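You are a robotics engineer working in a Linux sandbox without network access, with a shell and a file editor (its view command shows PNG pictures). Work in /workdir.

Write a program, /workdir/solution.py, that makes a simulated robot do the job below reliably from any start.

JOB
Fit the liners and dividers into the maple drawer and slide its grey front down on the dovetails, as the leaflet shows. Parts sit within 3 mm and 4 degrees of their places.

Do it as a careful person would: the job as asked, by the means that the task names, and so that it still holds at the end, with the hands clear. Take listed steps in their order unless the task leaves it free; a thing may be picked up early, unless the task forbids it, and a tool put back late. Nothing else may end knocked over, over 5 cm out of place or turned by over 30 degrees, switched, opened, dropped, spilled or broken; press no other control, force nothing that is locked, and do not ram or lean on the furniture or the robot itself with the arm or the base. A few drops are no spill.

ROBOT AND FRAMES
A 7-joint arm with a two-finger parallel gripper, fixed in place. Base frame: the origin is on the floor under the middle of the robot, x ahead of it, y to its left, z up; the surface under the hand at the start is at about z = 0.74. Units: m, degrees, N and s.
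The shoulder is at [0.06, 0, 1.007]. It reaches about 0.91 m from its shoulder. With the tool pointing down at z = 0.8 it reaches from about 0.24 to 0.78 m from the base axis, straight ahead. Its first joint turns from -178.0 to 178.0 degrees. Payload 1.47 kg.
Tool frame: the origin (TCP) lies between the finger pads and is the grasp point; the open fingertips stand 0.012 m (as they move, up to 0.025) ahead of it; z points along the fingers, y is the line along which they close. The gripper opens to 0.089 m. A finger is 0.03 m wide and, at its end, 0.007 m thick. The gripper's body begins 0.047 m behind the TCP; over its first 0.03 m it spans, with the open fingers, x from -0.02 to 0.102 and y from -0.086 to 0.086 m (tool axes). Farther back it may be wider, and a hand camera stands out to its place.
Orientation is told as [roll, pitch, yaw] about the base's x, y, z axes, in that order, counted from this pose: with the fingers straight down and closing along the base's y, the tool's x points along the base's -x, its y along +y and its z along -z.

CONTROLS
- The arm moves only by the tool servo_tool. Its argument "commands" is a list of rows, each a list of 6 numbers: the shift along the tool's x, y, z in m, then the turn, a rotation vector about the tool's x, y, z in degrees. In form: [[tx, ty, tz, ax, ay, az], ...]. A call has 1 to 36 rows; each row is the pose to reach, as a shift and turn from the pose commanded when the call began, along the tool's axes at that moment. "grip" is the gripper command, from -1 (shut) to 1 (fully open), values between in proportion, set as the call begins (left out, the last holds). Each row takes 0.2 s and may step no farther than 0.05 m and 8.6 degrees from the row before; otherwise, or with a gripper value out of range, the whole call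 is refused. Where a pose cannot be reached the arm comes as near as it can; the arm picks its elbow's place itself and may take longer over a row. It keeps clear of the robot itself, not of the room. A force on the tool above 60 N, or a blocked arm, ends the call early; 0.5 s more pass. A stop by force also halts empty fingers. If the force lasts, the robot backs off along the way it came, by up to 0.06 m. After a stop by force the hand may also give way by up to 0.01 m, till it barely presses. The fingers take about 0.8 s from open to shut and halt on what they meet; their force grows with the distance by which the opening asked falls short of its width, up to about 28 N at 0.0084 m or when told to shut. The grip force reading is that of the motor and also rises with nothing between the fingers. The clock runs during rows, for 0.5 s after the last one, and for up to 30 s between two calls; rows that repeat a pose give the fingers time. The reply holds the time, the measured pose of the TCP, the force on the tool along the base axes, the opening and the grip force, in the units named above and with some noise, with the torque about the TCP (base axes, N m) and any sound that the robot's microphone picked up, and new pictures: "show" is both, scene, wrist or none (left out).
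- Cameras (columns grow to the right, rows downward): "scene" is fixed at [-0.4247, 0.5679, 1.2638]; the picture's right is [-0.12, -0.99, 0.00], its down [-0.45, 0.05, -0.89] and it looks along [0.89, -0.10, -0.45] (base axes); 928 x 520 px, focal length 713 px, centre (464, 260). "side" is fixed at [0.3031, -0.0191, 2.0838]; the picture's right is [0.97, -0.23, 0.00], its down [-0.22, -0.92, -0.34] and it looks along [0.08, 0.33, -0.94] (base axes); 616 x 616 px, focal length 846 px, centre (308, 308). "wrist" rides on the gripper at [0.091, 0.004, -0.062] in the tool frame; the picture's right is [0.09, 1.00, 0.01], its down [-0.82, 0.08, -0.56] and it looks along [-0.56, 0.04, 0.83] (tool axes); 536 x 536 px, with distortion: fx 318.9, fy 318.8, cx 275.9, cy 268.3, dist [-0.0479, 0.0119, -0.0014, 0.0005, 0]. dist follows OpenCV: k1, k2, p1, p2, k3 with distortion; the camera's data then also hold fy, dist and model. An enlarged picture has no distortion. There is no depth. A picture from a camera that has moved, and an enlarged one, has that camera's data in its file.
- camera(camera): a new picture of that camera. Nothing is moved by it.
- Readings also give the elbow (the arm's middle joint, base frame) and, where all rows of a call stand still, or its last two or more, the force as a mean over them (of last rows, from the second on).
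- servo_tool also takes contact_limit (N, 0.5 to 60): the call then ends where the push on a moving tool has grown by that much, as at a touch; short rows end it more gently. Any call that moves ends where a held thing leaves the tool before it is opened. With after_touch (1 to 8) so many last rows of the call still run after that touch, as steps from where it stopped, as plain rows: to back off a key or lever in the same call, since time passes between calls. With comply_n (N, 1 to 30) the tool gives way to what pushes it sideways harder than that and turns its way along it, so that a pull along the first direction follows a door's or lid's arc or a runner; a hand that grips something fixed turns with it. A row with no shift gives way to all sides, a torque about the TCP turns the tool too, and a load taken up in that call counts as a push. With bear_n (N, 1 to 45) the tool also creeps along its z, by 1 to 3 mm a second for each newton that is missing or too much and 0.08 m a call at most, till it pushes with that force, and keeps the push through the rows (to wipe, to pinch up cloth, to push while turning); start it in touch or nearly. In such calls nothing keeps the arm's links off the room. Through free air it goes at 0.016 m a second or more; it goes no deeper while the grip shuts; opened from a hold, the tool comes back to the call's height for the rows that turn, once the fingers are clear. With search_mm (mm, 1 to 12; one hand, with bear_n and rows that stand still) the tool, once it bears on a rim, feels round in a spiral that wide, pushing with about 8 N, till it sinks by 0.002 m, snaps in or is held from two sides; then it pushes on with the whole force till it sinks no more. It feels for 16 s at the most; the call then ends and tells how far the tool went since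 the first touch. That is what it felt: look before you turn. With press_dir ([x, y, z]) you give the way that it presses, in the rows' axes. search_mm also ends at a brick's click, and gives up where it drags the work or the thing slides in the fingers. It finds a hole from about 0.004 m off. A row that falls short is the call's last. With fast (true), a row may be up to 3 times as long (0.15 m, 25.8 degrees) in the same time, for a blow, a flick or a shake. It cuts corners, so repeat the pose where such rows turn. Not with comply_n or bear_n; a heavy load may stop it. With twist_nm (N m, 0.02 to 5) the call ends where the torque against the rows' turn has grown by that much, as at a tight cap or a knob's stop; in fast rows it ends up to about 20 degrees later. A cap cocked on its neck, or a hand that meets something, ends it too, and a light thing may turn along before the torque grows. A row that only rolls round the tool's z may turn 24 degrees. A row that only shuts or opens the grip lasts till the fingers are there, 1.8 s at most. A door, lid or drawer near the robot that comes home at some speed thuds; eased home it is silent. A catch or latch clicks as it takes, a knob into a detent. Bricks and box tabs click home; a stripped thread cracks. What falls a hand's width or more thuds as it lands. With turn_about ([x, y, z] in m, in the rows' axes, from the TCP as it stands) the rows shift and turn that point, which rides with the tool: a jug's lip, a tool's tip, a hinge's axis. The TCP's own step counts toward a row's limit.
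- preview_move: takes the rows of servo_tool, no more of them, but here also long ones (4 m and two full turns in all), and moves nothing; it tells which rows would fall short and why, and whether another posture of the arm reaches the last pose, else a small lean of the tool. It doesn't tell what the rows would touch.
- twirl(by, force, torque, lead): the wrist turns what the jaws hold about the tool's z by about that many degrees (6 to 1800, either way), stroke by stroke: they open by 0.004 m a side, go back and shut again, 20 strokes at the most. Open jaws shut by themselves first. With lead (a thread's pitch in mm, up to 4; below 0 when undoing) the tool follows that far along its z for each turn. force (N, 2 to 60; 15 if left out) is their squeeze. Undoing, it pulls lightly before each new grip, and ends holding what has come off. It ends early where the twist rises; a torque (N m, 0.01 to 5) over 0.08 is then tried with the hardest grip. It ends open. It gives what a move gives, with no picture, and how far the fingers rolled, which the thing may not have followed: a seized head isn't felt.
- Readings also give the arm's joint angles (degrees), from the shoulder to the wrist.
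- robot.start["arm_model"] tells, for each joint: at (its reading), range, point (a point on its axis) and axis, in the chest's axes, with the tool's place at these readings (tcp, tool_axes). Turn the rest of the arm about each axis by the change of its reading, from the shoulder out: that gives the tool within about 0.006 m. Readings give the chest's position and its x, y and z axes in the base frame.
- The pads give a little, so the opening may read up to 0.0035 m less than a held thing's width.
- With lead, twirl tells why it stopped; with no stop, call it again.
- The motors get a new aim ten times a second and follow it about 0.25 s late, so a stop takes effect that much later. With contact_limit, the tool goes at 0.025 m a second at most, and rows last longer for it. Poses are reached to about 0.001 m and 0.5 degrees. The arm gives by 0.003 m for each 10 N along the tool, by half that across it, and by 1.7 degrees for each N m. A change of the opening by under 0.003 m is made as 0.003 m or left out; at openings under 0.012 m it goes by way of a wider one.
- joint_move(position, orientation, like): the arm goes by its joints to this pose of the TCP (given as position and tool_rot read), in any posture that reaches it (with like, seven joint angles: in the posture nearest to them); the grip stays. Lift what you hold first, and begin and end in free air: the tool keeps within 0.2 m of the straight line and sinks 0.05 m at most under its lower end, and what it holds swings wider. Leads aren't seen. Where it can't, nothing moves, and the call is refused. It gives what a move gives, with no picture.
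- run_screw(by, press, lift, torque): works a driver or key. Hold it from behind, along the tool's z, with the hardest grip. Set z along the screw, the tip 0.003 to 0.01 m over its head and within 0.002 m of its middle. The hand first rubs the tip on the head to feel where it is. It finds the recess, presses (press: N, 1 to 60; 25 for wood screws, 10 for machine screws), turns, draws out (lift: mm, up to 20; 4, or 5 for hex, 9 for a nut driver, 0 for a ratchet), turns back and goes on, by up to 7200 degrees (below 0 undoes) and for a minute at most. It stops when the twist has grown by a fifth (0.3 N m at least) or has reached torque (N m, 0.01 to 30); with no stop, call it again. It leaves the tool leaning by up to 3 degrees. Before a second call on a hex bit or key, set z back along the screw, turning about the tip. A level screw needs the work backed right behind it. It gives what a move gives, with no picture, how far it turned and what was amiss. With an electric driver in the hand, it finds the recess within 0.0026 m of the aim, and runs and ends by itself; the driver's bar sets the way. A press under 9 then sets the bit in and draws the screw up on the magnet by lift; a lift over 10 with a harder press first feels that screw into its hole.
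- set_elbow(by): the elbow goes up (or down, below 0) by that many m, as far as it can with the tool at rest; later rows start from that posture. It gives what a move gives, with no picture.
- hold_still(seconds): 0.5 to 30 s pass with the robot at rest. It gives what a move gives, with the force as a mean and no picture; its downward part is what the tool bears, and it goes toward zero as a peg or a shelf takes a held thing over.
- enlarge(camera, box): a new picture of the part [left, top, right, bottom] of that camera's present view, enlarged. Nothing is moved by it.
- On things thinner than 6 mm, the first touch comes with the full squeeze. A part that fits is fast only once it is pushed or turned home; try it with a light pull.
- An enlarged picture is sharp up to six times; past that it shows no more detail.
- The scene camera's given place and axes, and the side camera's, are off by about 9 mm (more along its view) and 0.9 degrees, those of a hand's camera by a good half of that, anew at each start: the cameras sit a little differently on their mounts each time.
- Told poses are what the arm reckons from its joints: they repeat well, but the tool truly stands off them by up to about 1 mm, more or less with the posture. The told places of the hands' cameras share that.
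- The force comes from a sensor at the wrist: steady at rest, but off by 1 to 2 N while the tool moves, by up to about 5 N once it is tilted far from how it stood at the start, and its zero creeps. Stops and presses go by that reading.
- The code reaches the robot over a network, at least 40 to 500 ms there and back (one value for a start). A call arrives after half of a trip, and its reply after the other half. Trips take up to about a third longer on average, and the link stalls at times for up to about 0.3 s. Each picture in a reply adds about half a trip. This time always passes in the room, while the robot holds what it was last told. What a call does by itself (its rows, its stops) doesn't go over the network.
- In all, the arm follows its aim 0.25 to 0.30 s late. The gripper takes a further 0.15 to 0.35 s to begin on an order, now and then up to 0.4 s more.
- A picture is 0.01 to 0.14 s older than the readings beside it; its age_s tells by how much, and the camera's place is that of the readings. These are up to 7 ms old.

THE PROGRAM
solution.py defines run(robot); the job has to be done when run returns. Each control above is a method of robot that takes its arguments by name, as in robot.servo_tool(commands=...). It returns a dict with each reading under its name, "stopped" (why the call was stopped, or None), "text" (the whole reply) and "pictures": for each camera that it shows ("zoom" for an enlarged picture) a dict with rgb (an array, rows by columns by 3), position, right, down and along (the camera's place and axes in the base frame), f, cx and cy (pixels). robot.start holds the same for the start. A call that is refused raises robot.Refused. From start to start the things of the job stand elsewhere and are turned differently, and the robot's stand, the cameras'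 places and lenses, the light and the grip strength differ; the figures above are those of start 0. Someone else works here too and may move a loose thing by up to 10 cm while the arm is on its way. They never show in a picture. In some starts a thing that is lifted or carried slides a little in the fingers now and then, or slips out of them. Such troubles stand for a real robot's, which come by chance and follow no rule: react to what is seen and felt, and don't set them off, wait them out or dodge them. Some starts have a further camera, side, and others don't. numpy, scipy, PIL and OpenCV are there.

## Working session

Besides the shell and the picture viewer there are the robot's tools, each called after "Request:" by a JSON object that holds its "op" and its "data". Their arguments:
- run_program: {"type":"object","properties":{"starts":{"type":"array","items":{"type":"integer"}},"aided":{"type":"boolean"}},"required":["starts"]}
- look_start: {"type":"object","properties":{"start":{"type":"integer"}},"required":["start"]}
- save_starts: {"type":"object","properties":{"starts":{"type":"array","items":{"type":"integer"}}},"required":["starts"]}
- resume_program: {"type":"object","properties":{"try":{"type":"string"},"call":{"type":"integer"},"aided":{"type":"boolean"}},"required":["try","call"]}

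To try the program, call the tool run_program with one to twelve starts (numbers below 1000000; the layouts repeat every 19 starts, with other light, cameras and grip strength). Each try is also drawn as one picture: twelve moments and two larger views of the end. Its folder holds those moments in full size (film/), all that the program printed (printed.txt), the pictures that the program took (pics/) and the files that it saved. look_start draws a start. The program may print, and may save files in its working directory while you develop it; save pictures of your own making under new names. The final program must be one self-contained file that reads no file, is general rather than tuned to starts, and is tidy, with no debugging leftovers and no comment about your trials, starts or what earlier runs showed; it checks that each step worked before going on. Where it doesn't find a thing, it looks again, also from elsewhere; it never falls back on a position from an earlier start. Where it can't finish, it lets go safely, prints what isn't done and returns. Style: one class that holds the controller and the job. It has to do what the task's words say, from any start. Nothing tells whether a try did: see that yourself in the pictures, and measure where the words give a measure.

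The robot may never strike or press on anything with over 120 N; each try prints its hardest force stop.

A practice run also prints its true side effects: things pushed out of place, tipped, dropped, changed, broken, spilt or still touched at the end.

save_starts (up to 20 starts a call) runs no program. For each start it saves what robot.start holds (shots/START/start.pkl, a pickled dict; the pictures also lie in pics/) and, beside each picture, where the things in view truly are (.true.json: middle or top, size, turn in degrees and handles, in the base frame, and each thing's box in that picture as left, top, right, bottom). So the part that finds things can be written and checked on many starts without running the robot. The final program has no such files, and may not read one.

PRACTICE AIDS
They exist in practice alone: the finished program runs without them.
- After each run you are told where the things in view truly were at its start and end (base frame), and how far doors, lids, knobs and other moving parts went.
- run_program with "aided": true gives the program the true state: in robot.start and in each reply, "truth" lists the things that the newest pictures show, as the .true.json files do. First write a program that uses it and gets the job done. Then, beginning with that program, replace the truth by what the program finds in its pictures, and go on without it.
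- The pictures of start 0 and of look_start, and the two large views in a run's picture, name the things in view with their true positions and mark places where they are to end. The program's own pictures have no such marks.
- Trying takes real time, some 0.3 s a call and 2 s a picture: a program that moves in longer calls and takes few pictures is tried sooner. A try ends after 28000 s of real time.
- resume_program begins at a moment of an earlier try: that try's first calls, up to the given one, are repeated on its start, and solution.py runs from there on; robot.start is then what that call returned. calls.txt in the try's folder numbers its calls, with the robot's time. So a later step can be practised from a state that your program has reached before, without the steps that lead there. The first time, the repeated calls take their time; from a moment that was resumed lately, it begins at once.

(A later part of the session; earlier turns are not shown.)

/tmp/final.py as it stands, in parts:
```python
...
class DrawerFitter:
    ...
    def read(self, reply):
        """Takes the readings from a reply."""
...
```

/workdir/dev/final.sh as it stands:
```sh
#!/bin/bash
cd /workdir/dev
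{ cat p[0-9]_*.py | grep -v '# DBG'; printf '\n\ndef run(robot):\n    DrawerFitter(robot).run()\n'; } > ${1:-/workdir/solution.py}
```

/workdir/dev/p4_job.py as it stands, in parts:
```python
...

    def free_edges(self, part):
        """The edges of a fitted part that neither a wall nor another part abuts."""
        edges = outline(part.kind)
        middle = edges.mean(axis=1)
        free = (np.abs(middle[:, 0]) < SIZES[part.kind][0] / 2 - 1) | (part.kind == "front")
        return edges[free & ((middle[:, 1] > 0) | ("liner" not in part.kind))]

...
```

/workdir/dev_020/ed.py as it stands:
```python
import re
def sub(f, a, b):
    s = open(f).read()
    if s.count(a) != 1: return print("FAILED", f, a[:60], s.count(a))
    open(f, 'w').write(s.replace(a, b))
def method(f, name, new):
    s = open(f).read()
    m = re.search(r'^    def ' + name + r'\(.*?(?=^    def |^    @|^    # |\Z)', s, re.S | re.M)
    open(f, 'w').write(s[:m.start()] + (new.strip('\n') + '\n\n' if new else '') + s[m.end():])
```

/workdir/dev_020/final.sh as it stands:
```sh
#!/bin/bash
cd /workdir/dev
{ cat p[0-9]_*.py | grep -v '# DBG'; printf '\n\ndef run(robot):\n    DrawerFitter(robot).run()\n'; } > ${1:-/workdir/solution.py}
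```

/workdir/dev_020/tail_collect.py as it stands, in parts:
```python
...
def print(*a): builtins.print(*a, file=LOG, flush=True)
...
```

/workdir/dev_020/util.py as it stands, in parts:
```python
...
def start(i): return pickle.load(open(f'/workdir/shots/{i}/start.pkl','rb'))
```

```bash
        self.watch_shell()
''')
sub(f,'Works through the leaflet.  After a setback, it puts things in order and starts the step afresh.','Works through the leaflet.  After a setback, it tidies up and starts the step afresh.')
sub(f,'''    def run(self):
''','''    def run(self):
        """Does the job, or as much of it as it can, and says what is left."""
''')
sub(f,'except (RuntimeError, LookupError, self.robot.Refused) as error','except (RuntimeError, LookupError, ValueError, cv2.error, self.robot.Refused) as error')
EOF
PYTHONPATH=. python3 /tmp/e1.py
cat > p5_stray.py <<'EOF'

    # Finding a part that has gone astray

    def place(self, part):
        """A part's pose, whether it is loose or fitted."""
        return part.pose if part.seat is None else self.shell @ part.seat

    def cells(self, points):
        """Where points lie on a height map."""
        return (points[..., :2] - self.bench[:2, 3]) / MAP_CELL + MAP_SIZE / 2

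    def above(self, heights, points):
        """How far points lie above a height map."""
        x, y = np.moveaxis((self.cells(points) + 0.5).astype(int).clip(0, MAP_SIZE - 1), -1, 0)
        return points[..., 2] - heights[y, x]

    def slot(self, part):
        """The frame on the floor of a part's slot, in the middle of its rack."""
        boards = [other.home for other in self.parts if other.kind in BOARDS]
        mates = sorted((inv(part.home) @ boards)[:, :2, 3], key=lambda mate: abs(mate[1]))
        middle = np.median([x for x, _ in mates[:4]])
        return part.home @ shift(middle, 0, -2 * self.half(part.kind)[2])

    def relief(self):
        """A height map of the table, the shell, the racks and the parts whose places are known."""
        handle = self.place(self.parts[-1]) @ shift(0, *(self.scale * np.array(HANDLE[1:])))
        blocks = [(self.shell, block) for block in SHELL_BLOCKS]
        blocks.append((handle, (0, HANDLE[0], 0, 8, 5)))
        for part in self.parts:
            slot, (length, thickness, _) = self.slot(part), SIZES[part.kind]
            blocks += [(slot, block) for block in RACK_BLOCKS.get(part.kind, RACK_BLOCKS["board"])]
            if not part.astray:
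                blocks.append((self.place(part), (0, length / 2, 0, thickness / 2, 0)))
        tops = []
        for frame, (x0, x1, y0, y1, z) in blocks:
            corners = self.scale * np.array([(x0, y0, z), (x1, y0, z), (x1, y1, z), (x0, y1, z)])
            tops += [apply(frame, corners * (u, v, 1)) for u, v in product((1, -1), repeat=2)]
        table = self.shell[2, 3] - SHELL_HEIGHT * self.scale
        heights = np.full((MAP_SIZE, MAP_SIZE), table, np.float32)
        for top in sorted(tops, key=lambda top: top[0, 2]):
            cv2.fillConvexPoly(heights, np.round(self.cells(top)).astype(np.int32), top[0, 2])
        return heights

    def horizon(self, heights, eye):
        """The map of the lowest heights that are in sight of a place and clear of known things."""
        heights = cv2.dilate(heights, np.ones((3, 3))) + 2
        lowest = heights
        for share in np.arange(0.01, 0.3, 0.01):
            matrix = np.c_[(1 - share) * np.eye(2), share * self.cells(eye)]
            nearer = cv2.warpAffine(heights, matrix, heights.shape, flags=cv2.WARP_INVERSE_MAP)
            lowest = np.maximum(lowest, (nearer - share * eye[2]) / (1 - share))
        return lowest.astype(np.float32)

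    def known_edges(self, shot):
        """The pieces of edge that the shell and the parts in known places may show in a shot."""
        parts = [(part.kind, self.place(part)) for part in self.parts if not part.astray]
        bodies = [(self.shell, prism(rim_edges(), HEIGHT + SUNK))]
        bodies += [(pose, prism(outline(kind), SIZES[kind][2])) for kind, pose in parts]
        pieces = np.concatenate([apply(pose, chop(edges, 16, 0) * self.scale)
                                 for pose, edges in bodies])
        return pieces[~self.screened(shot, pieces.mean(axis=1), parts, -1)]

    @staticmethod
    def straight_edges(shot):
        """The ends of the clear straight edges in a picture, the longest first."""
        layers = cv2.split((255 * (np.nan_to_num(shot.image) / 255) ** 0.6).astype(np.uint8))
        detector = cv2.createLineSegmentDetector(cv2.LSD_REFINE_STD, 0.8, 0.8, 0.8)
        found = [detector.detect(layer)[0] for layer in layers[::2]]
        found = [lines.reshape(-1, 2, 2) for lines in found if lines is not None]
        ends = np.concatenate([[np.eye(2)]] + found)
        along = ends[:, 1:] - ends[:, :1]
        length = norm(along[:, 0], axis=1)
        spots = ends[:, :1] + np.linspace(0, 1, 9)[:, None] * along
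        across = 2 * along[..., ::-1] * (1, -1) / length[:, None, None]
        left, right = (cv2.remap(shot.image, np.float32(spots + side), None, cv2.INTER_LINEAR) + 20
                       for side in (across, -across))
        contrast = np.abs(np.log(left.mean(axis=1) / right.mean(axis=1))).max(axis=1)
        x, y = ends.mean(axis=1).astype(int).clip(0, shot.size - 1).T
        clear = shot.valid[y, x] & (contrast > CONTRAST) & (length > 7)
        return ends[clear][np.argsort(-length[clear])]

    def sketch(self, shot, heights):
        """Adds to a shot what it can see, its straight edges, and the distance to unknown ones."""
        shot.camera = shot.told @ self.correction
        shot.horizon = self.horizon(heights, shot.camera[:3, 3])
        finite = np.uint8(np.isfinite(shot.image[..., 0]))
        shot.valid = cv2.erode(finite, np.ones((7, 7)), borderValue=0) > 0
        ends = self.straight_edges(shot)
        known = pixels(shot, apply(inv(shot.camera), self.known_edges(shot)))
        pixel = (shot.camera[2, 3] - self.shell[2, 3]) / shot.focal[0]
        found, shot.known = np.zeros((2, DIRECTIONS, *shot.valid.shape), np.uint8)
        for layers, lines, width in ((found, ends, 1), (shot.known, known, int(2 / pixel) + 1)):
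            for (a, b), k in product(lines, (0, 1)):
                layer = layers[int(heading(b - a) % 180 * DIRECTIONS / 180 + k) % DIRECTIONS]
                cv2.line(layer, *np.round([a, b]).astype(int).tolist(), 1, width)
        shot.gaps = np.float16([pixel * cv2.distanceTransform(layer, cv2.DIST_L2, 3).clip(0, 99)
                                for layer in np.uint8(found <= shot.known)])
        shot.lines = rays_through(shot, ends[:400]) @ shot.camera[:3, :3].T

    def support(self, shots, pieces, blur, facing=lambda eye: 1.0):
        """In what share of the sketched shots each piece of edge shows, and in what it should."""
        middle, along = pieces.mean(axis=-2), unit(pieces[..., 1, :] - pieces[..., 0, :])
        total, count = 0.0, 0.0
        for shot in shots:
            eye, ends = shot.camera[:3, 3], pixels(shot, apply(inv(shot.camera), pieces))
            x, y = np.moveaxis((ends.mean(axis=-2) + 0.5).astype(int).clip(0, shot.size - 1), -1, 0)
            angle = heading(np.moveaxis(ends[..., 1, :] - ends[..., 0, :], -1, 0))
            spot = np.round(angle * DIRECTIONS / 180).astype(int) % DIRECTIONS, y, x
            broadside = np.minimum(3 * (1 - (along * unit(middle - eye)).sum(axis=-1) ** 2), 1)
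            in_sight = self.above(shot.horizon, middle) > 0
            due = facing(eye) * broadside * in_sight * (1 - 0.7 * shot.known[spot])
            closeness = np.exp(-0.5 * (np.float32(shot.gaps[spot]) / blur) ** 2)
            total = total + due * shot.valid[y, x] * closeness
            count = count + due * np.maximum(shot.valid[y, x], 0.2)
        return total / len(shots), count / len(shots)

    def strange_lines(self, shots, longest):
        """Straight edges in space that belong to nothing known, the clearest first."""
        lines, span = [np.empty((0, 2, 3))], SHELL_HEIGHT + 5 + self.headroom
        for a, b in combinations(shots, 2):
            eye, normals = a.camera[:3, 3], np.cross(b.lines[:, 0], b.lines[:, 1])
            depth = (normals @ (b.camera[:3, 3] - eye)) / (a.lines @ normals.T + 1e-12)
            ends = eye + np.moveaxis(depth, 2, 0)[..., None] * a.lines
            length = norm(ends[:, :, 1] - ends[:, :, 0], axis=-1)
            sight = ends.mean(axis=2) - b.camera[:3, 3]
            between = (np.cross(b.lines[:, :1], sight) * np.cross(sight, b.lines[:, 1:])).sum(-1)
            low = (np.abs(ends[..., 2] - self.shell[2, 3]) < span).all(axis=-1)
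            lines.append(ends[(between > 0) & low & (length > 20) & (length < longest + 5)])
        lines = np.concatenate(lines)
        lines = lines[~self.by_leaflet(lines.mean(axis=1), 3)]
        along = lines[:, 1:] - lines[:, :1]
        points = lines[:, :1] + np.linspace(0, 1, 7)[:, None] * along
        total, count = self.support(shots, np.stack([points[:, :-1], points[:, 1:]], axis=2), 0.8)
        scores = total.sum(axis=1) / (count.sum(axis=1) + 2) * norm(along[:, 0], axis=1) ** 0.1
        return lines[best_apart(scores, lines.mean(axis=1), 6, 60)]

    def evidence(self, shots, kind, poses, pieces, blur):
        """The support for pieces of a part's edges at each pose of its middle, and their places."""
        middle = pieces.mean(axis=1)
        outward = np.sign(middle) * (np.abs(middle) > self.half(kind) - 0.01)
        turns, places = poses[:, :3, :3], poses[:, None, :3, 3]

        def facing(eye):
            """An edge between two faces that are both in sight counts for less."""
            faces = (((eye - places) @ turns - middle) * outward > 0).sum(axis=-1)
            return np.array([0, 1, 0.4])[faces]

        placed = pieces.reshape(-1, 3) @ turns.transpose(0, 2, 1) + places
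        placed = placed.reshape(len(poses), -1, 2, 3)
        return *self.support(shots, placed, blur, facing), placed.mean(axis=2)

    def rate(self, shots, heights, kind, poses, blur):
        """How well the shots bear out all four sides of a part, for each pose of its middle."""
        pieces, half = wire_frame(kind) * self.scale, self.half(kind)
        total, count, points = self.evidence(shots, kind, poses, pieces, blur)
        rims = np.transpose([way * pieces[..., axis].mean(axis=1) > half[axis] - 0.01
                             for axis, way in product((0, 2), (1, -1))])
        rims = rims / rims.sum(axis=0)
        shares = (total @ rims + 0.05) / (count @ rims + 0.1)
        clear = self.above(heights, points)
        buried = ((clear < -3) | self.by_leaflet(points, -4)).mean(axis=1)
        afloat = np.clip(clear.min(axis=1) - 6, 0, 20)
        return np.exp(np.log(shares).mean(axis=1)) - 2 * buried - 0.02 * afloat

    def polish(self, shots, heights, kind, pose, blurs):
        """Improves a pose of a part's middle, round by round.  Gives its rating and the pose."""
        rng, length = np.random.default_rng(0), SIZES[kind][0]
        spread = np.diag([length / 40, 0.6, 0.6, 2, 80 / length, 80 / length]) ** 2 * blurs[0] ** 2
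        for blur in blurs:
            steps = rng.multivariate_normal(np.zeros(6), spread, 100)
            poses = pose @ np.array([twist(step) for step in steps])
            best = steps[np.argsort(-self.rate(shots, heights, kind, poses, blur))[:12]]
            pose, spread = pose @ twist(best.mean(axis=0)), (spread + best.T @ best / len(best)) / 2
        return self.rate(shots, heights, kind, pose[None], blurs[-1])[0], pose

    def poses_along(self, kind, a, b):
        """Poses of a part's middle at which one of its long edges runs through two points."""
        (x, y, z), length = self.half(kind), norm(b - a)
        slope = np.degrees(np.arcsin((a - b)[2] / length))
        frame = shift(*(a + b) / 2) @ turn(z=heading(b - a)) @ turn(y=slope)
        rolls = [turn(x=roll) @ shift(0, side, z) for roll in range(0, 360, 6) for side in (y, -y)]
        slides = np.linspace(-1, 1, 3 + int((2 * x - length) / 25)) * (x - length / 2)
        return np.concatenate([frame @ shift(slide) @ rolls for slide in slides])

    def spot(self, shots, kind):
        """The likeliest poses of a stray part's middle, with their ratings, the best first."""
        heights = self.relief()
        for shot in shots:
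            self.sketch(shot, heights)
        heights, guesses = cv2.erode(heights, np.ones((5, 5))), []
        for a, b in self.strange_lines(shots, 2 * self.half(kind)[0]):
            poses = self.poses_along(kind, a, b)
            scores = self.rate(shots, heights, kind, poses, 2.0)
            guesses.append((scores.max(), poses[scores.argmax()]))
        rough, fine = np.geomspace(2.5, 0.8, 12), np.geomspace(2, 0.8, 20)
        guesses = [self.polish(shots, heights, kind, pose, rough)
                   for _, pose in ranked(guesses)[:20]]
        quarters = (0, 90) if kind == "short divider" else (0,)
        guesses += [self.polish(shots, heights, kind, pose @ turn(y=quarter), fine)
                    for _, pose in ranked(guesses)[:3] for quarter in quarters]
        return ranked(guesses)

    def right_way_up(self, shots, kind, pose):
        """The pose of a divider's middle, turned over if its notches show on the wrong edge."""
        if kind not in NOTCHES:
            return pose
        places, edge = NOTCHES[kind]
        _, y, z = self.half(kind) * (1, 1, edge)
        cuts = self.scale * np.add.outer(places, (-GROOVE / 2, GROOVE / 2)).ravel()
        cheek = [(y, 0), (y, z), (-y, z), (-y, 0)]
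        lines = np.concatenate([sides(cheek, x)[:3, :, [2, 0, 1]] for x in cuts])
        poses = np.array([pose, pose @ turn(x=180)])
        total, count, _ = self.evidence(shots, kind, poses, chop(lines, 12, 1), 1.0)
        print(' way up', (total - 0.4 * count).sum(axis=1))  # DBG
        return poses[(total - 0.4 * count).sum(axis=1).argmax()]

    def examine(self, kind, pose):
        """Looks closely from all round at a part with its middle here.  Gives rating and pose."""
        shots = self.views(level(pose), AROUND, (self.half(kind)[0] + 25, 50))[1::2]
        score, pose = (self.spot(shots, kind) + [(0.0, pose)])[0]
        print(' examine', round(score, 2), untwist(inv(self.bench) @ pose), 'call', self.robot.n)  # DBG
        return score, self.right_way_up(shots, kind, pose)

    def hunt(self, kind):
        """Searches outward from where a part was last.  Yields likely poses of its middle."""
        first, doubtful = (inv(self.bench) @ self.last_seen)[:2, 3], []
        others = product((-90, 90), range(-450, 451, 180))
        for x, y in [first] + sorted(others, key=lambda spot: norm(spot - first)):
            guesses = self.spot(self.views(self.bench @ shift(x, y, -20), AROUND, (125, 125)), kind)
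            guesses = [guess for guess in guesses if guess[0] > 0.45]
            places = np.array([pose[:3, 3] for _, pose in guesses])
            for k in best_apart(np.array([score for score, _ in guesses]), places, 40, 2):
                print(' guess', (round(x), round(y)), round(guesses[k][0], 2), untwist(inv(self.bench) @ guesses[k][1]))  # DBG
                score, pose = self.examine(kind, guesses[k][1])
                if score > 0.65:
                    yield pose
                elif score > 0.56:
                    doubtful.append((score, pose))
        if doubtful:
            yield ranked(doubtful)[0][1]

    # Standing a stray part up again

    def free_slots(self, part):
        """The empty slots in which the hand has room, the nearest to a part's own first."""
        slots = [self.slot(other) for other in self.parts
                 if other.kind in BOARDS and (other is part or other.seat is not None)]
        loose = [other.pose for other in self.parts if other is not part and other.seat is None]
        slots = [slot for slot in slots if not self.crowded(slot)
                 and all(abs((inv(slot) @ pose)[1, 3]) > 15 for pose in loose)]
        return sorted(slots, key=lambda slot: norm((slot - part.home)[:3, 3]))

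    def stands(self, part):
        """Poses of a part's middle on the racks: upright ones, ones on its end, and flat ones."""
        x, y, z = self.half(part.kind)
        short = part.kind == "short divider"
        posts, post_height = ((0,), 0) if short else ((-62, 62), POST)
        ways_up = (0,) if part.kind in NOTCHES else (0, 180)
        upright = [shift(z=z) @ turn(x=tip) for tip in ways_up]
        on_end = [shift(at * self.scale, 0, x) @ turn(y=tip) for at in posts for tip in (90, -90)]
        flat = [shift(z=y + post_height * self.scale) @ turn(x=tip) for tip in (90, -90)]
        floors = [slot @ turn(z=way) for slot in self.free_slots(part)[:4]
                  for way in range(0, 360, 45 if short else 180)]
        return [[floor @ pose for floor in floors for pose in poses]
                for poses in (upright, on_end, flat)]

    def has_room(self, heights, tool, opening):
        """Whether the hand, opened this far, is clear of all that is known on its way to a pose."""
        points = hand(round(opening))
        return all(self.above(heights, apply(tool @ shift(z=-back), points)).min() > 0
                   for back in (0, BACK / 2, BACK))

    def in_reach(self, tool):
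        """Whether the arm can come down to a pose in one easy posture."""
        poses = tool, shift(z=60) @ tool @ shift(z=-BACK), self.overhead(tool, HIGH)
        joints, awkward = zip(*(self.posture(pose) for pose in poses))
        return (max(awkward) < 40 and awkward[0] < 15 and np.ptp(joints, axis=0).max() < 130
                and not any(self.near_leaflet(pose) for pose in poses))

    def hold_costs(self, kind, spots, facing):
        """How poor a hold is at each spot on a part: too little pad on it, or the hand's body."""
        pad = list(product(np.arange(-14, 15, 2.0), [0], np.arange(-14, 22.1, 1.5)))
        touching = (np.abs(spots[:, None] + apply(facing, pad)) < self.half(kind)).all(axis=2)
        costs = 1000 / (3.0 * touching.sum(axis=1) + 1)
        wood = (wire_frame(kind).reshape(-1, 3) * self.scale - spots[:, None]) @ facing[:3, :3]
        for low, high in np.array(BODY_BOXES):
            costs += 100 * ((wood > low - 8) & (wood < high + 8)).all(axis=2).any(axis=1)
        return costs

    def holds(self, heights, kind, middle, play):
        """Yields ways to take a part here: cost, the tool's pose on its middle, and the width held.

        The fingers must have room when they are open by play more than that width.
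        """
        frames = turn(), turn(x=90), turn(y=90) @ turn(x=90)
        for frame, angle, way in product(frames, range(0, 360, 15), (0, 180)):
            facing = frame @ turn(y=angle) @ turn(z=way)
            (x, y, z), lean = np.abs(self.half(kind) @ frame[:3, :3]), tilt(middle @ facing)
            if 2 * y > 60 or lean > 56 or not self.in_reach(middle @ facing):
                continue
            for along in np.linspace(-x, x, 7 + int(x / 10)):
                tips = apply(frame, [(along, 0, deep) for deep in np.arange(-z - 12, z + 12)])
                spots = tips - 22 * facing[:3, 2]
                costs = self.hold_costs(kind, spots, facing) + (along / 25) ** 2 + (lean / 25) ** 2
                for k in np.argsort(costs)[:np.sum(costs < 35)]:
                    hold = shift(*spots[k]) @ facing
                    if self.has_room(heights, middle @ hold, 2 * y + play):
                        yield costs[k], hold, 2 * y
                        break

    def transfers(self, heights, kind, middle, goals, play):
        """Yields the goals to which a part can be carried, easiest first, with hold and width."""
        options = [(cost + (tilt(goal @ hold) / 25) ** 2, k, hold, width)
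                   for cost, hold, width in self.holds(heights, kind, middle, play)
                   for k, goal in enumerate(goals) if tilt(goal @ hold) < 80]
        served = set()
        for _, k, hold, width in sorted(options, key=lambda option: option[0]):
            if (k not in served and self.has_room(heights, shift(z=-4) @ goals[k] @ hold, width + 8)
                    and self.in_reach(goals[k] @ hold) and self.in_reach(middle @ hold)):
                served.add(k)
                yield goals[k], hold, width

    def plans(self, heights, kind, middle, stages, play=6):
        """Yields lists of transfers that take a part to a goal of each stage in turn."""
        for first in islice(self.transfers(heights, kind, middle, stages[0], play), 12):
            for rest in self.plans(heights, kind, first[0], stages[1:]) if stages[1:] else [[]]:
                yield [first] + rest

    def plan_rescue(self, heights, part, middle, play=6):
        """The fewest transfers that stand a part upright, or none at all."""
        upright, on_end, flat = self.stands(part)
        for stages in [upright], [on_end, upright], [flat, upright], [flat, on_end, upright]:
            for plan in self.plans(heights, part.kind, middle, stages, play):
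                return plan
        return []

    def drags(self, heights, kind, middle):
        """Yields the shifts that are open to a fallen part, short and edgewise ones first."""
        wood = apply(middle, wire_frame(kind) * self.scale)
        ground = cv2.erode(heights, np.ones((7, 7)))
        lowest = min(self.above(ground, wood).min(), 0) - 3
        bounds = np.maximum(np.abs(apply(inv(self.bench), middle[:3, 3])) + 1, (110, 350, 0))
        ways = [(level(middle) @ turn(z=way))[:3, 0] for way in range(0, 360, 45)]
        drags = [length * way for length in (20, 45, 75, 110) for way in ways]
        drags.sort(key=lambda drag: norm(drag) + 150 * abs(unit(drag) @ middle[:3, 1]))
        for drag in drags:
            swept = np.array([wood + share * drag for share in np.linspace(0, 1, 20)])
            end = apply(inv(self.bench), middle[:3, 3] + drag)
            if (self.above(ground, swept).min() > lowest and (np.abs(end) < bounds).all()
                    and not self.by_leaflet(wood + drag, 0).any()):
                yield drag

    def touchdown(self, heights, kind, middle, drag):
        """A pose of the shut fingers on a part, near its middle, with room all along a shift."""
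        wood = apply(middle, list(product(*(np.linspace(-h, h, int(h)) for h in self.half(kind)))))
        frame = shift(*middle[:3, 3]) @ turn(z=heading(drag))
        rolls = [turn(z=roll) @ TOOL_DOWN for roll in (0, 180, 90, 270)]
        rolls = [roll for roll in rolls if self.in_reach(shift(z=FINGERTIP) @ frame @ roll)]
        spots = sorted(product(range(0, 81, 8), range(-21, 22, 3)), key=norm)
        for spot, roll in product(spots, rolls):
            tool = frame @ shift(*spot) @ roll
            x, y, z = apply(inv(tool), wood).T
            under = z[(np.abs(x) < 11) & (np.abs(y) < 3)]
            if len(under):
                tool = tool @ shift(z=under.min() + 2 - FINGERTIP)
                path = [shift(*(share * drag)) @ tool for share in np.linspace(0, 1, 9)]
                if (all(self.has_room(heights, pose, 0) for pose in path)
                        and self.in_reach(tool) and self.in_reach(path[-1])):
                    return tool
        return None

    def nudge(self, heights, part, middle):
        """Draws a part to where the fingers can get round it.  Tells whether it found a way."""
        for drag in self.drags(heights, part.kind, middle):
            tool = self.touchdown(heights, part.kind, middle, drag)
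            if tool is not None and self.plan_rescue(heights, part, shift(*drag) @ middle):
                break
        else:
            return False
        print(' nudge', (drag @ self.bench[:3, :3])[:2].round(), 'call', self.robot.n)  # DBG
        self.travel(shift(z=40) @ tool, HIGH, grip=-0.97)
        zero, strokes = self.poise(self.aim), int(norm(drag) / 15)
        stroke = shift(*(drag / strokes))
        for _ in range(strokes):
            if not (self.lower(tool[2, 3] - 6, zero, 4, 1.5)
                    and self.move(stroke @ self.aim, step=3, rest=0, contact_limit=8)):
                break
        self.last_seen = self.tool
        self.move(shift(z=50) @ self.aim)
        return True

    def reach_for(self, heights, tool, width):
        """Takes the open fingers round a fallen part.  Where they are stopped, they draw back."""
        play = next((gap for gap in (36, 20, 12) if self.has_room(heights, tool, width + gap)), 6)
        back = tool @ shift(z=-BACK)
        self.travel(shift(z=40) @ back, HIGH, grip=grip(width + play))
        if self.move(back, step=4, rest=0, contact_limit=8):
            zero = self.poise(back)
            for _ in range(5):
                if (self.move(tool, step=2.5, rest=0, contact_limit=3)
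                        or norm((self.feel(self.aim) - zero)[:3]) > 1.5):
                    break
        print(' approach', round(tilt(tool)), play, round(width), 'short', round(norm((self.aim - tool)[:3, 3]), 1), self.joints, 'call', self.robot.n)  # DBG
        if norm((self.aim - tool)[:3, 3]) > 4:
            self.move(self.aim @ shift(z=-BACK))
            return False
        if not np.allclose(self.aim, tool):
            self.feel(self.aim @ shift(z=-1.5))
        return True

    def carry(self, kind, middle, goal):
        """Carries the held part from one pose of its middle to another, or else back."""
        self.move(shift(z=55) @ self.aim, step=4)
        try:
            self.set_down(goal, HIGH)
            middle = goal
        finally:
            if self.held is not None:
                self.set_down(middle, HIGH)
            top = apply(middle, wire_frame(kind) * self.scale)[..., 2].max()
            self.headroom = max(top - self.shell[2, 3] - 50, 0.0)

    def stand_up(self, part, middle):
        """Stands a fallen part on a rack, or draws it into the open.  Tells whether it could."""
        heights = cv2.dilate(self.relief(), np.ones((3, 3))) + 0.5
        plan = (self.plan_rescue(heights, part, middle)
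                or self.plan_rescue(heights, part, middle, play=-2))
        for goal, hold, width in plan:
            if not self.reach_for(heights, middle @ hold, width):
                break
            self.clasp(middle, width)
            self.carry(part.kind, middle, goal)
            middle = goal
            if goal is plan[-1][0]:
                part.pose = level(goal) @ shift(z=self.half(part.kind)[2])
                return True
        return self.nudge(heights, part, middle)

    def retrieve(self, part):
        """Finds a part that has gone astray and, if it has fallen, stands it on a rack again.

        The fingers can't span the front when it lies flat, so that is only looked for in its rack.
        """
        for _ in range(6):
            if self.locate(part):
                return
            if part.kind != "front":
                self.set_grip(THICK)
                if not any(self.stand_up(part, middle) for middle in self.hunt(part.kind)):
                    break
                self.watch_shell()
        raise LookupError(f"a {part.kind} has fallen and could not be stood up again")
EOF
cat > /tmp/e1.py <<'EOF'
from ed import *
sub('p0_head.py','''def best_apart(''','''def ranked(options):
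    """Tuples that begin with a score, the highest first."""
    return sorted(options, key=lambda option: -option[0])


def best_apart(''')
sub('p2_vision.py','sorted(matches, key=lambda match: -match[0])','ranked(matches)')
sub('p3_survey.py','sorted(matches, key=lambda match: -match[0])','ranked(matches)')
sub('p3_survey.py','return max(matches, key=lambda match: match[0])[1]','return ranked(matches)[0][1]')
sub('p3_survey.py','*max(matches, key=lambda match: match[0])[1:]','*ranked(matches)[0][1:]')
EOF
PYTHONPATH=. python3 /tmp/e1.py; grep -n '.\{101,\}' p[0-9]_*.py | grep -v DBG
cat > same.py <<'EOF'
import sys,pickle,runpy,os,numpy as np
class Replay:
    class Refused(Exception): pass
    def __init__(s,run): s.f=open(f'/workdir/runs/{run}/log.pkl','rb'); s.start=pickle.load(s.f); s.k=0; s.worst=0
    def __getattr__(s,n):
        def f(**k):
            t,c,kk,r,st=pickle.load(s.f); s.k+=1
            try: d=max([float(np.abs(np.array(k[a],float)-np.array(kk[a],float)).max()) for a in kk if a not in('show','camera')]) if c==n and set(k)==set(kk) else 99
            except Exception: d=98
            if d>0.02: print(sys.argv[1],'differs at',s.k,c,n,t,d,'worst before',s.worst); os._exit(0)
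            s.worst=max(s.worst,d)
            if r is None: raise s.Refused()
            return r
        return f
os.makedirs('/tmp/smoke',exist_ok=True); os.chdir('/tmp/smoke')
R=Replay(sys.argv[1]); runpy.run_path(sys.argv[2])['run'](R); print(sys.argv[1],'same',R.k,R.worst)
EOF
./final.sh /tmp/final.py; wc /tmp/final.py; export OMP_NUM_THREADS=1; time (timeout 550 python3 -u same.py 020_start40 /tmp/final.py 2>&1 | tail -n 5 & timeout 550 python3 -u same.py 020_start44 /tmp/final.py 2>&1 | tail -n 5; wait)
```

```text
 1779 11491 91499 /tmp/final.py
020_start44 same 580 0.0032615921942416165
020_start40 same 614 0.0002075153555036735
real	1m6.355s
user	1m37.306s
sys	0m7.930s
```

```bash
cd /workdir/dev; export OMP_NUM_THREADS=1; ls ../runs | grep 017 | tr '\n' ' '; (for r in 020_start48 020_start41 020_start38; do timeout 250 python3 -u same.py $r /tmp/final.py 2>&1 | tail -n 5; done & for r in 020_start49 020_start47 017_start13 017_start32; do timeout 250 python3 -u same.py $r /tmp/final.py 2>&1 | tail -n 1; done; wait)
python3 - <<'EOF'
import ast,re
s=open('/tmp/final.py').read(); t=ast.parse(s)
names=set()
for n in ast.walk(t):
    if isinstance(n,ast.FunctionDef): names.add(n.name)
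    if isinstance(n,ast.Name) and isinstance(n.ctx,ast.Store): names.add(n.id)
    if isinstance(n,ast.Attribute) and isinstance(n.ctx,ast.Store): names.add(n.attr)
    if isinstance(n,ast.alias): names.add(n.asname or n.name)
print('unused',[n for n in names if len(re.findall(r'\b'+n+r'\b',s))<2])
for f in ast.walk(t):
    if isinstance(f,ast.FunctionDef):
        st={n.id for n in ast.walk(f) if isinstance(n,ast.Name) and isinstance(n.ctx,ast.Store)}|{a.arg for a in f.args.args}
        ld={n.id for n in ast.walk(f) if isinstance(n,ast.Name) and isinstance(n.ctx,ast.Load)}
        if st-ld-{'_'}: print(f.name,st-ld-{'_'})
print([m.start() for m in re.finditer(r'\n\n\n    ',s)], re.findall(r'[^\n]\n    (?:def|#|@) ?\w*',s), re.findall(r' +\n',s))
EOF
```

```text
017_start0 017_start13 017_start18 017_start31 017_start32 017_start33 017_start34 017_start35 017_start36 017_start37 017_start38 017_start7 020_start49 differs at 379 joint_move joint_move run/run/assemble/retrieve/hunt/examine/views/go_to_see/swing 24.403638137646297 worst before 0.0002910489483965023
020_start48 same 573 0.00036524884860865414
020_start47 same 627 0.0005276455706706429
020_start41 same 524 0.003530766555381676
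017_start13 differs at 79 servo_tool servo_tool run/run/assemble/install/push_home/move/rows 98 worst before 0.019999998003079444
017_start32 differs at 80 servo_tool servo_tool run/run/assemble/install/push_home/move/rows 98 worst before 0.019999970984210344
020_start38 same 422 0.0003451522304374066
unused ['__init__']
free_edges {'self'}
[30195, 61405] ['d\n    def describe', 'd\n    def outline_scores', 'd\n    def misses', 'd\n    def passes', 'd\n    def straight_edges', ')\n    # The'] []
```

```bash
cd /workdir/dev; python3 - <<'EOF'
import glob
from ed import *
for f in sorted(glob.glob('p[0-9]_*.py')):
    s=open(f).read().strip('\n')+'\n'
    open(f,'w').write(('' if f.startswith('p0') else '\n\n' if f.startswith('p1') else '\n')+s)
sub('p4_job.py','    def free_edges(self, part):','    @staticmethod\n    def free_edges(part):')
EOF
./final.sh; cd ..; python3 - <<'EOF'
import re
s=open('solution.py').read()
print([s[m.start()-60:m.end()+40] for m in re.finditer(r'\n\n\n    |\n\n\n\n',s)]); print(re.findall(r'print\(.*',s)); print(s[-3900:])
EOF
python3 dev/same.py 020_start38 /workdir/solution.py
```

```text
[]
['print(f"Stopped: {error}.")', 'print("Not fitted:", ", ".join(step[0] for step in self.steps_left()))']
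(part.step != step for part in self.fitted())]

    def clearance(self, pose, edges):
        """How far an outline at this pose stays from the boards' racks and from the leaflet."""
        points = apply(pose, chop(edges, 5, 0)[:, 0] * self.scale)
        plate = self.scale * np.array(RACK_BLOCKS["board"][0])[[1, 3]]
        gaps = [(np.abs(apply(inv(self.slot(part)), points)[:, :2]) - plate).max(axis=1).min()
                for part in self.parts if part.kind in BOARDS]
        return min(*gaps, 4 - apply(inv(self.leaflet), points)[:, 0].max())

    def wall_hold(self):
        """A tool pose on the middle of one of the shell's walls."""
        heights = cv2.dilate(self.relief(), np.ones((3, 3)))
        walls = [self.shell @ turn(z=side) @ shift(0, (out - WALL / 2) * self.scale)
                 for side, out in zip(range(0, 360, 90), 2 * (SHELL_Y, SHELL_X))]

        def cost(tool):
            return self.posture(tool)[1] + 1000 * (not self.has_room(heights, tool, WALL + 10))
        return min((wall @ turn(z=way) @ TOOL_DOWN for wall in walls for way in (0, 180)), key=cost)

    def make_room(self):
        """Slides the empty shell a little if the front would come down on a rack."""
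        def room(shell):
            return self.clearance(shell @ self.planned_seat(STEPS[-1]), outline("front"))

        def merit(offset):
            shell = self.shell @ offset
            gap = min(room(shell), self.clearance(shell, rim_edges()) + 3, 8)
            return 5 * gap - norm(untwist(offset) * (1, 1, 1, 3, 3, 3))

        if room(self.shell) > 2.5:
            return
        steps = product(range(-20, 21, 4), repeat=3)
        offset = max((shift(x, y) @ turn(z=yaw / 2) for x, y, yaw in steps), key=merit)
        tool = self.wall_hold()
        self.travel(shift(z=45) @ tool, grip=grip(WALL + 10))
        self.lower(tool[2, 3], self.poise(self.aim), 2, 3)
        self.clasp(self.shell, WALL * self.scale)
        self.shell = self.shell @ offset
        self.move(self.shell @ inv(self.held), step=1, rest=0, contact_limit=12)
        self.let_go()
        self.watch_shell()

    def assemble(self):
        """Works through the leaflet.  After a setback, it tidies up and starts the step afresh."""
        setbacks, part = 0, None
        while steps := self.steps_left():
            try:
                if self.held is not None:
                    self.put_back(part)
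                if setbacks:
                    self.inspect()
                for part in self.parts:
                    if part.astray:
                        self.retrieve(part)
                if not self.fitted():
                    self.make_room()
                part, hold, planned = self.choose(steps[0][0], self.planned_seat(steps[0]))
                part.step = steps[0]
                self.install(part, hold, planned)
                self.confirm([part] if steps[1:] else self.parts)
                setbacks = 0
            except RuntimeError:
                setbacks += 1
                if setbacks == 8:
                    raise

    def retire(self):
        """Sets down whatever is still held, and takes the hand clear."""
        if self.held is not None:
            self.lower(self.shell[2, 3] - SHELL_HEIGHT * self.scale, self.feel(self.aim), 3.5, 3)
            self.let_go()
        if self.shell is not None:
            self.rise()

    def run(self):
        """Does the job, or as much of it as it can, and says what is left."""
        try:
            self.survey()
            self.assemble()
        except (RuntimeError, LookupError, ValueError, cv2.error, self.robot.Refused) as error:
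            print(f"Stopped: {error}.")
            print("Not fitted:", ", ".join(step[0] for step in self.steps_left()))
        with suppress(RuntimeError, self.robot.Refused):
            self.retire()


def run(robot):
    DrawerFitter(robot).run()

020_start38 same 422 0.0003451522304374066
```

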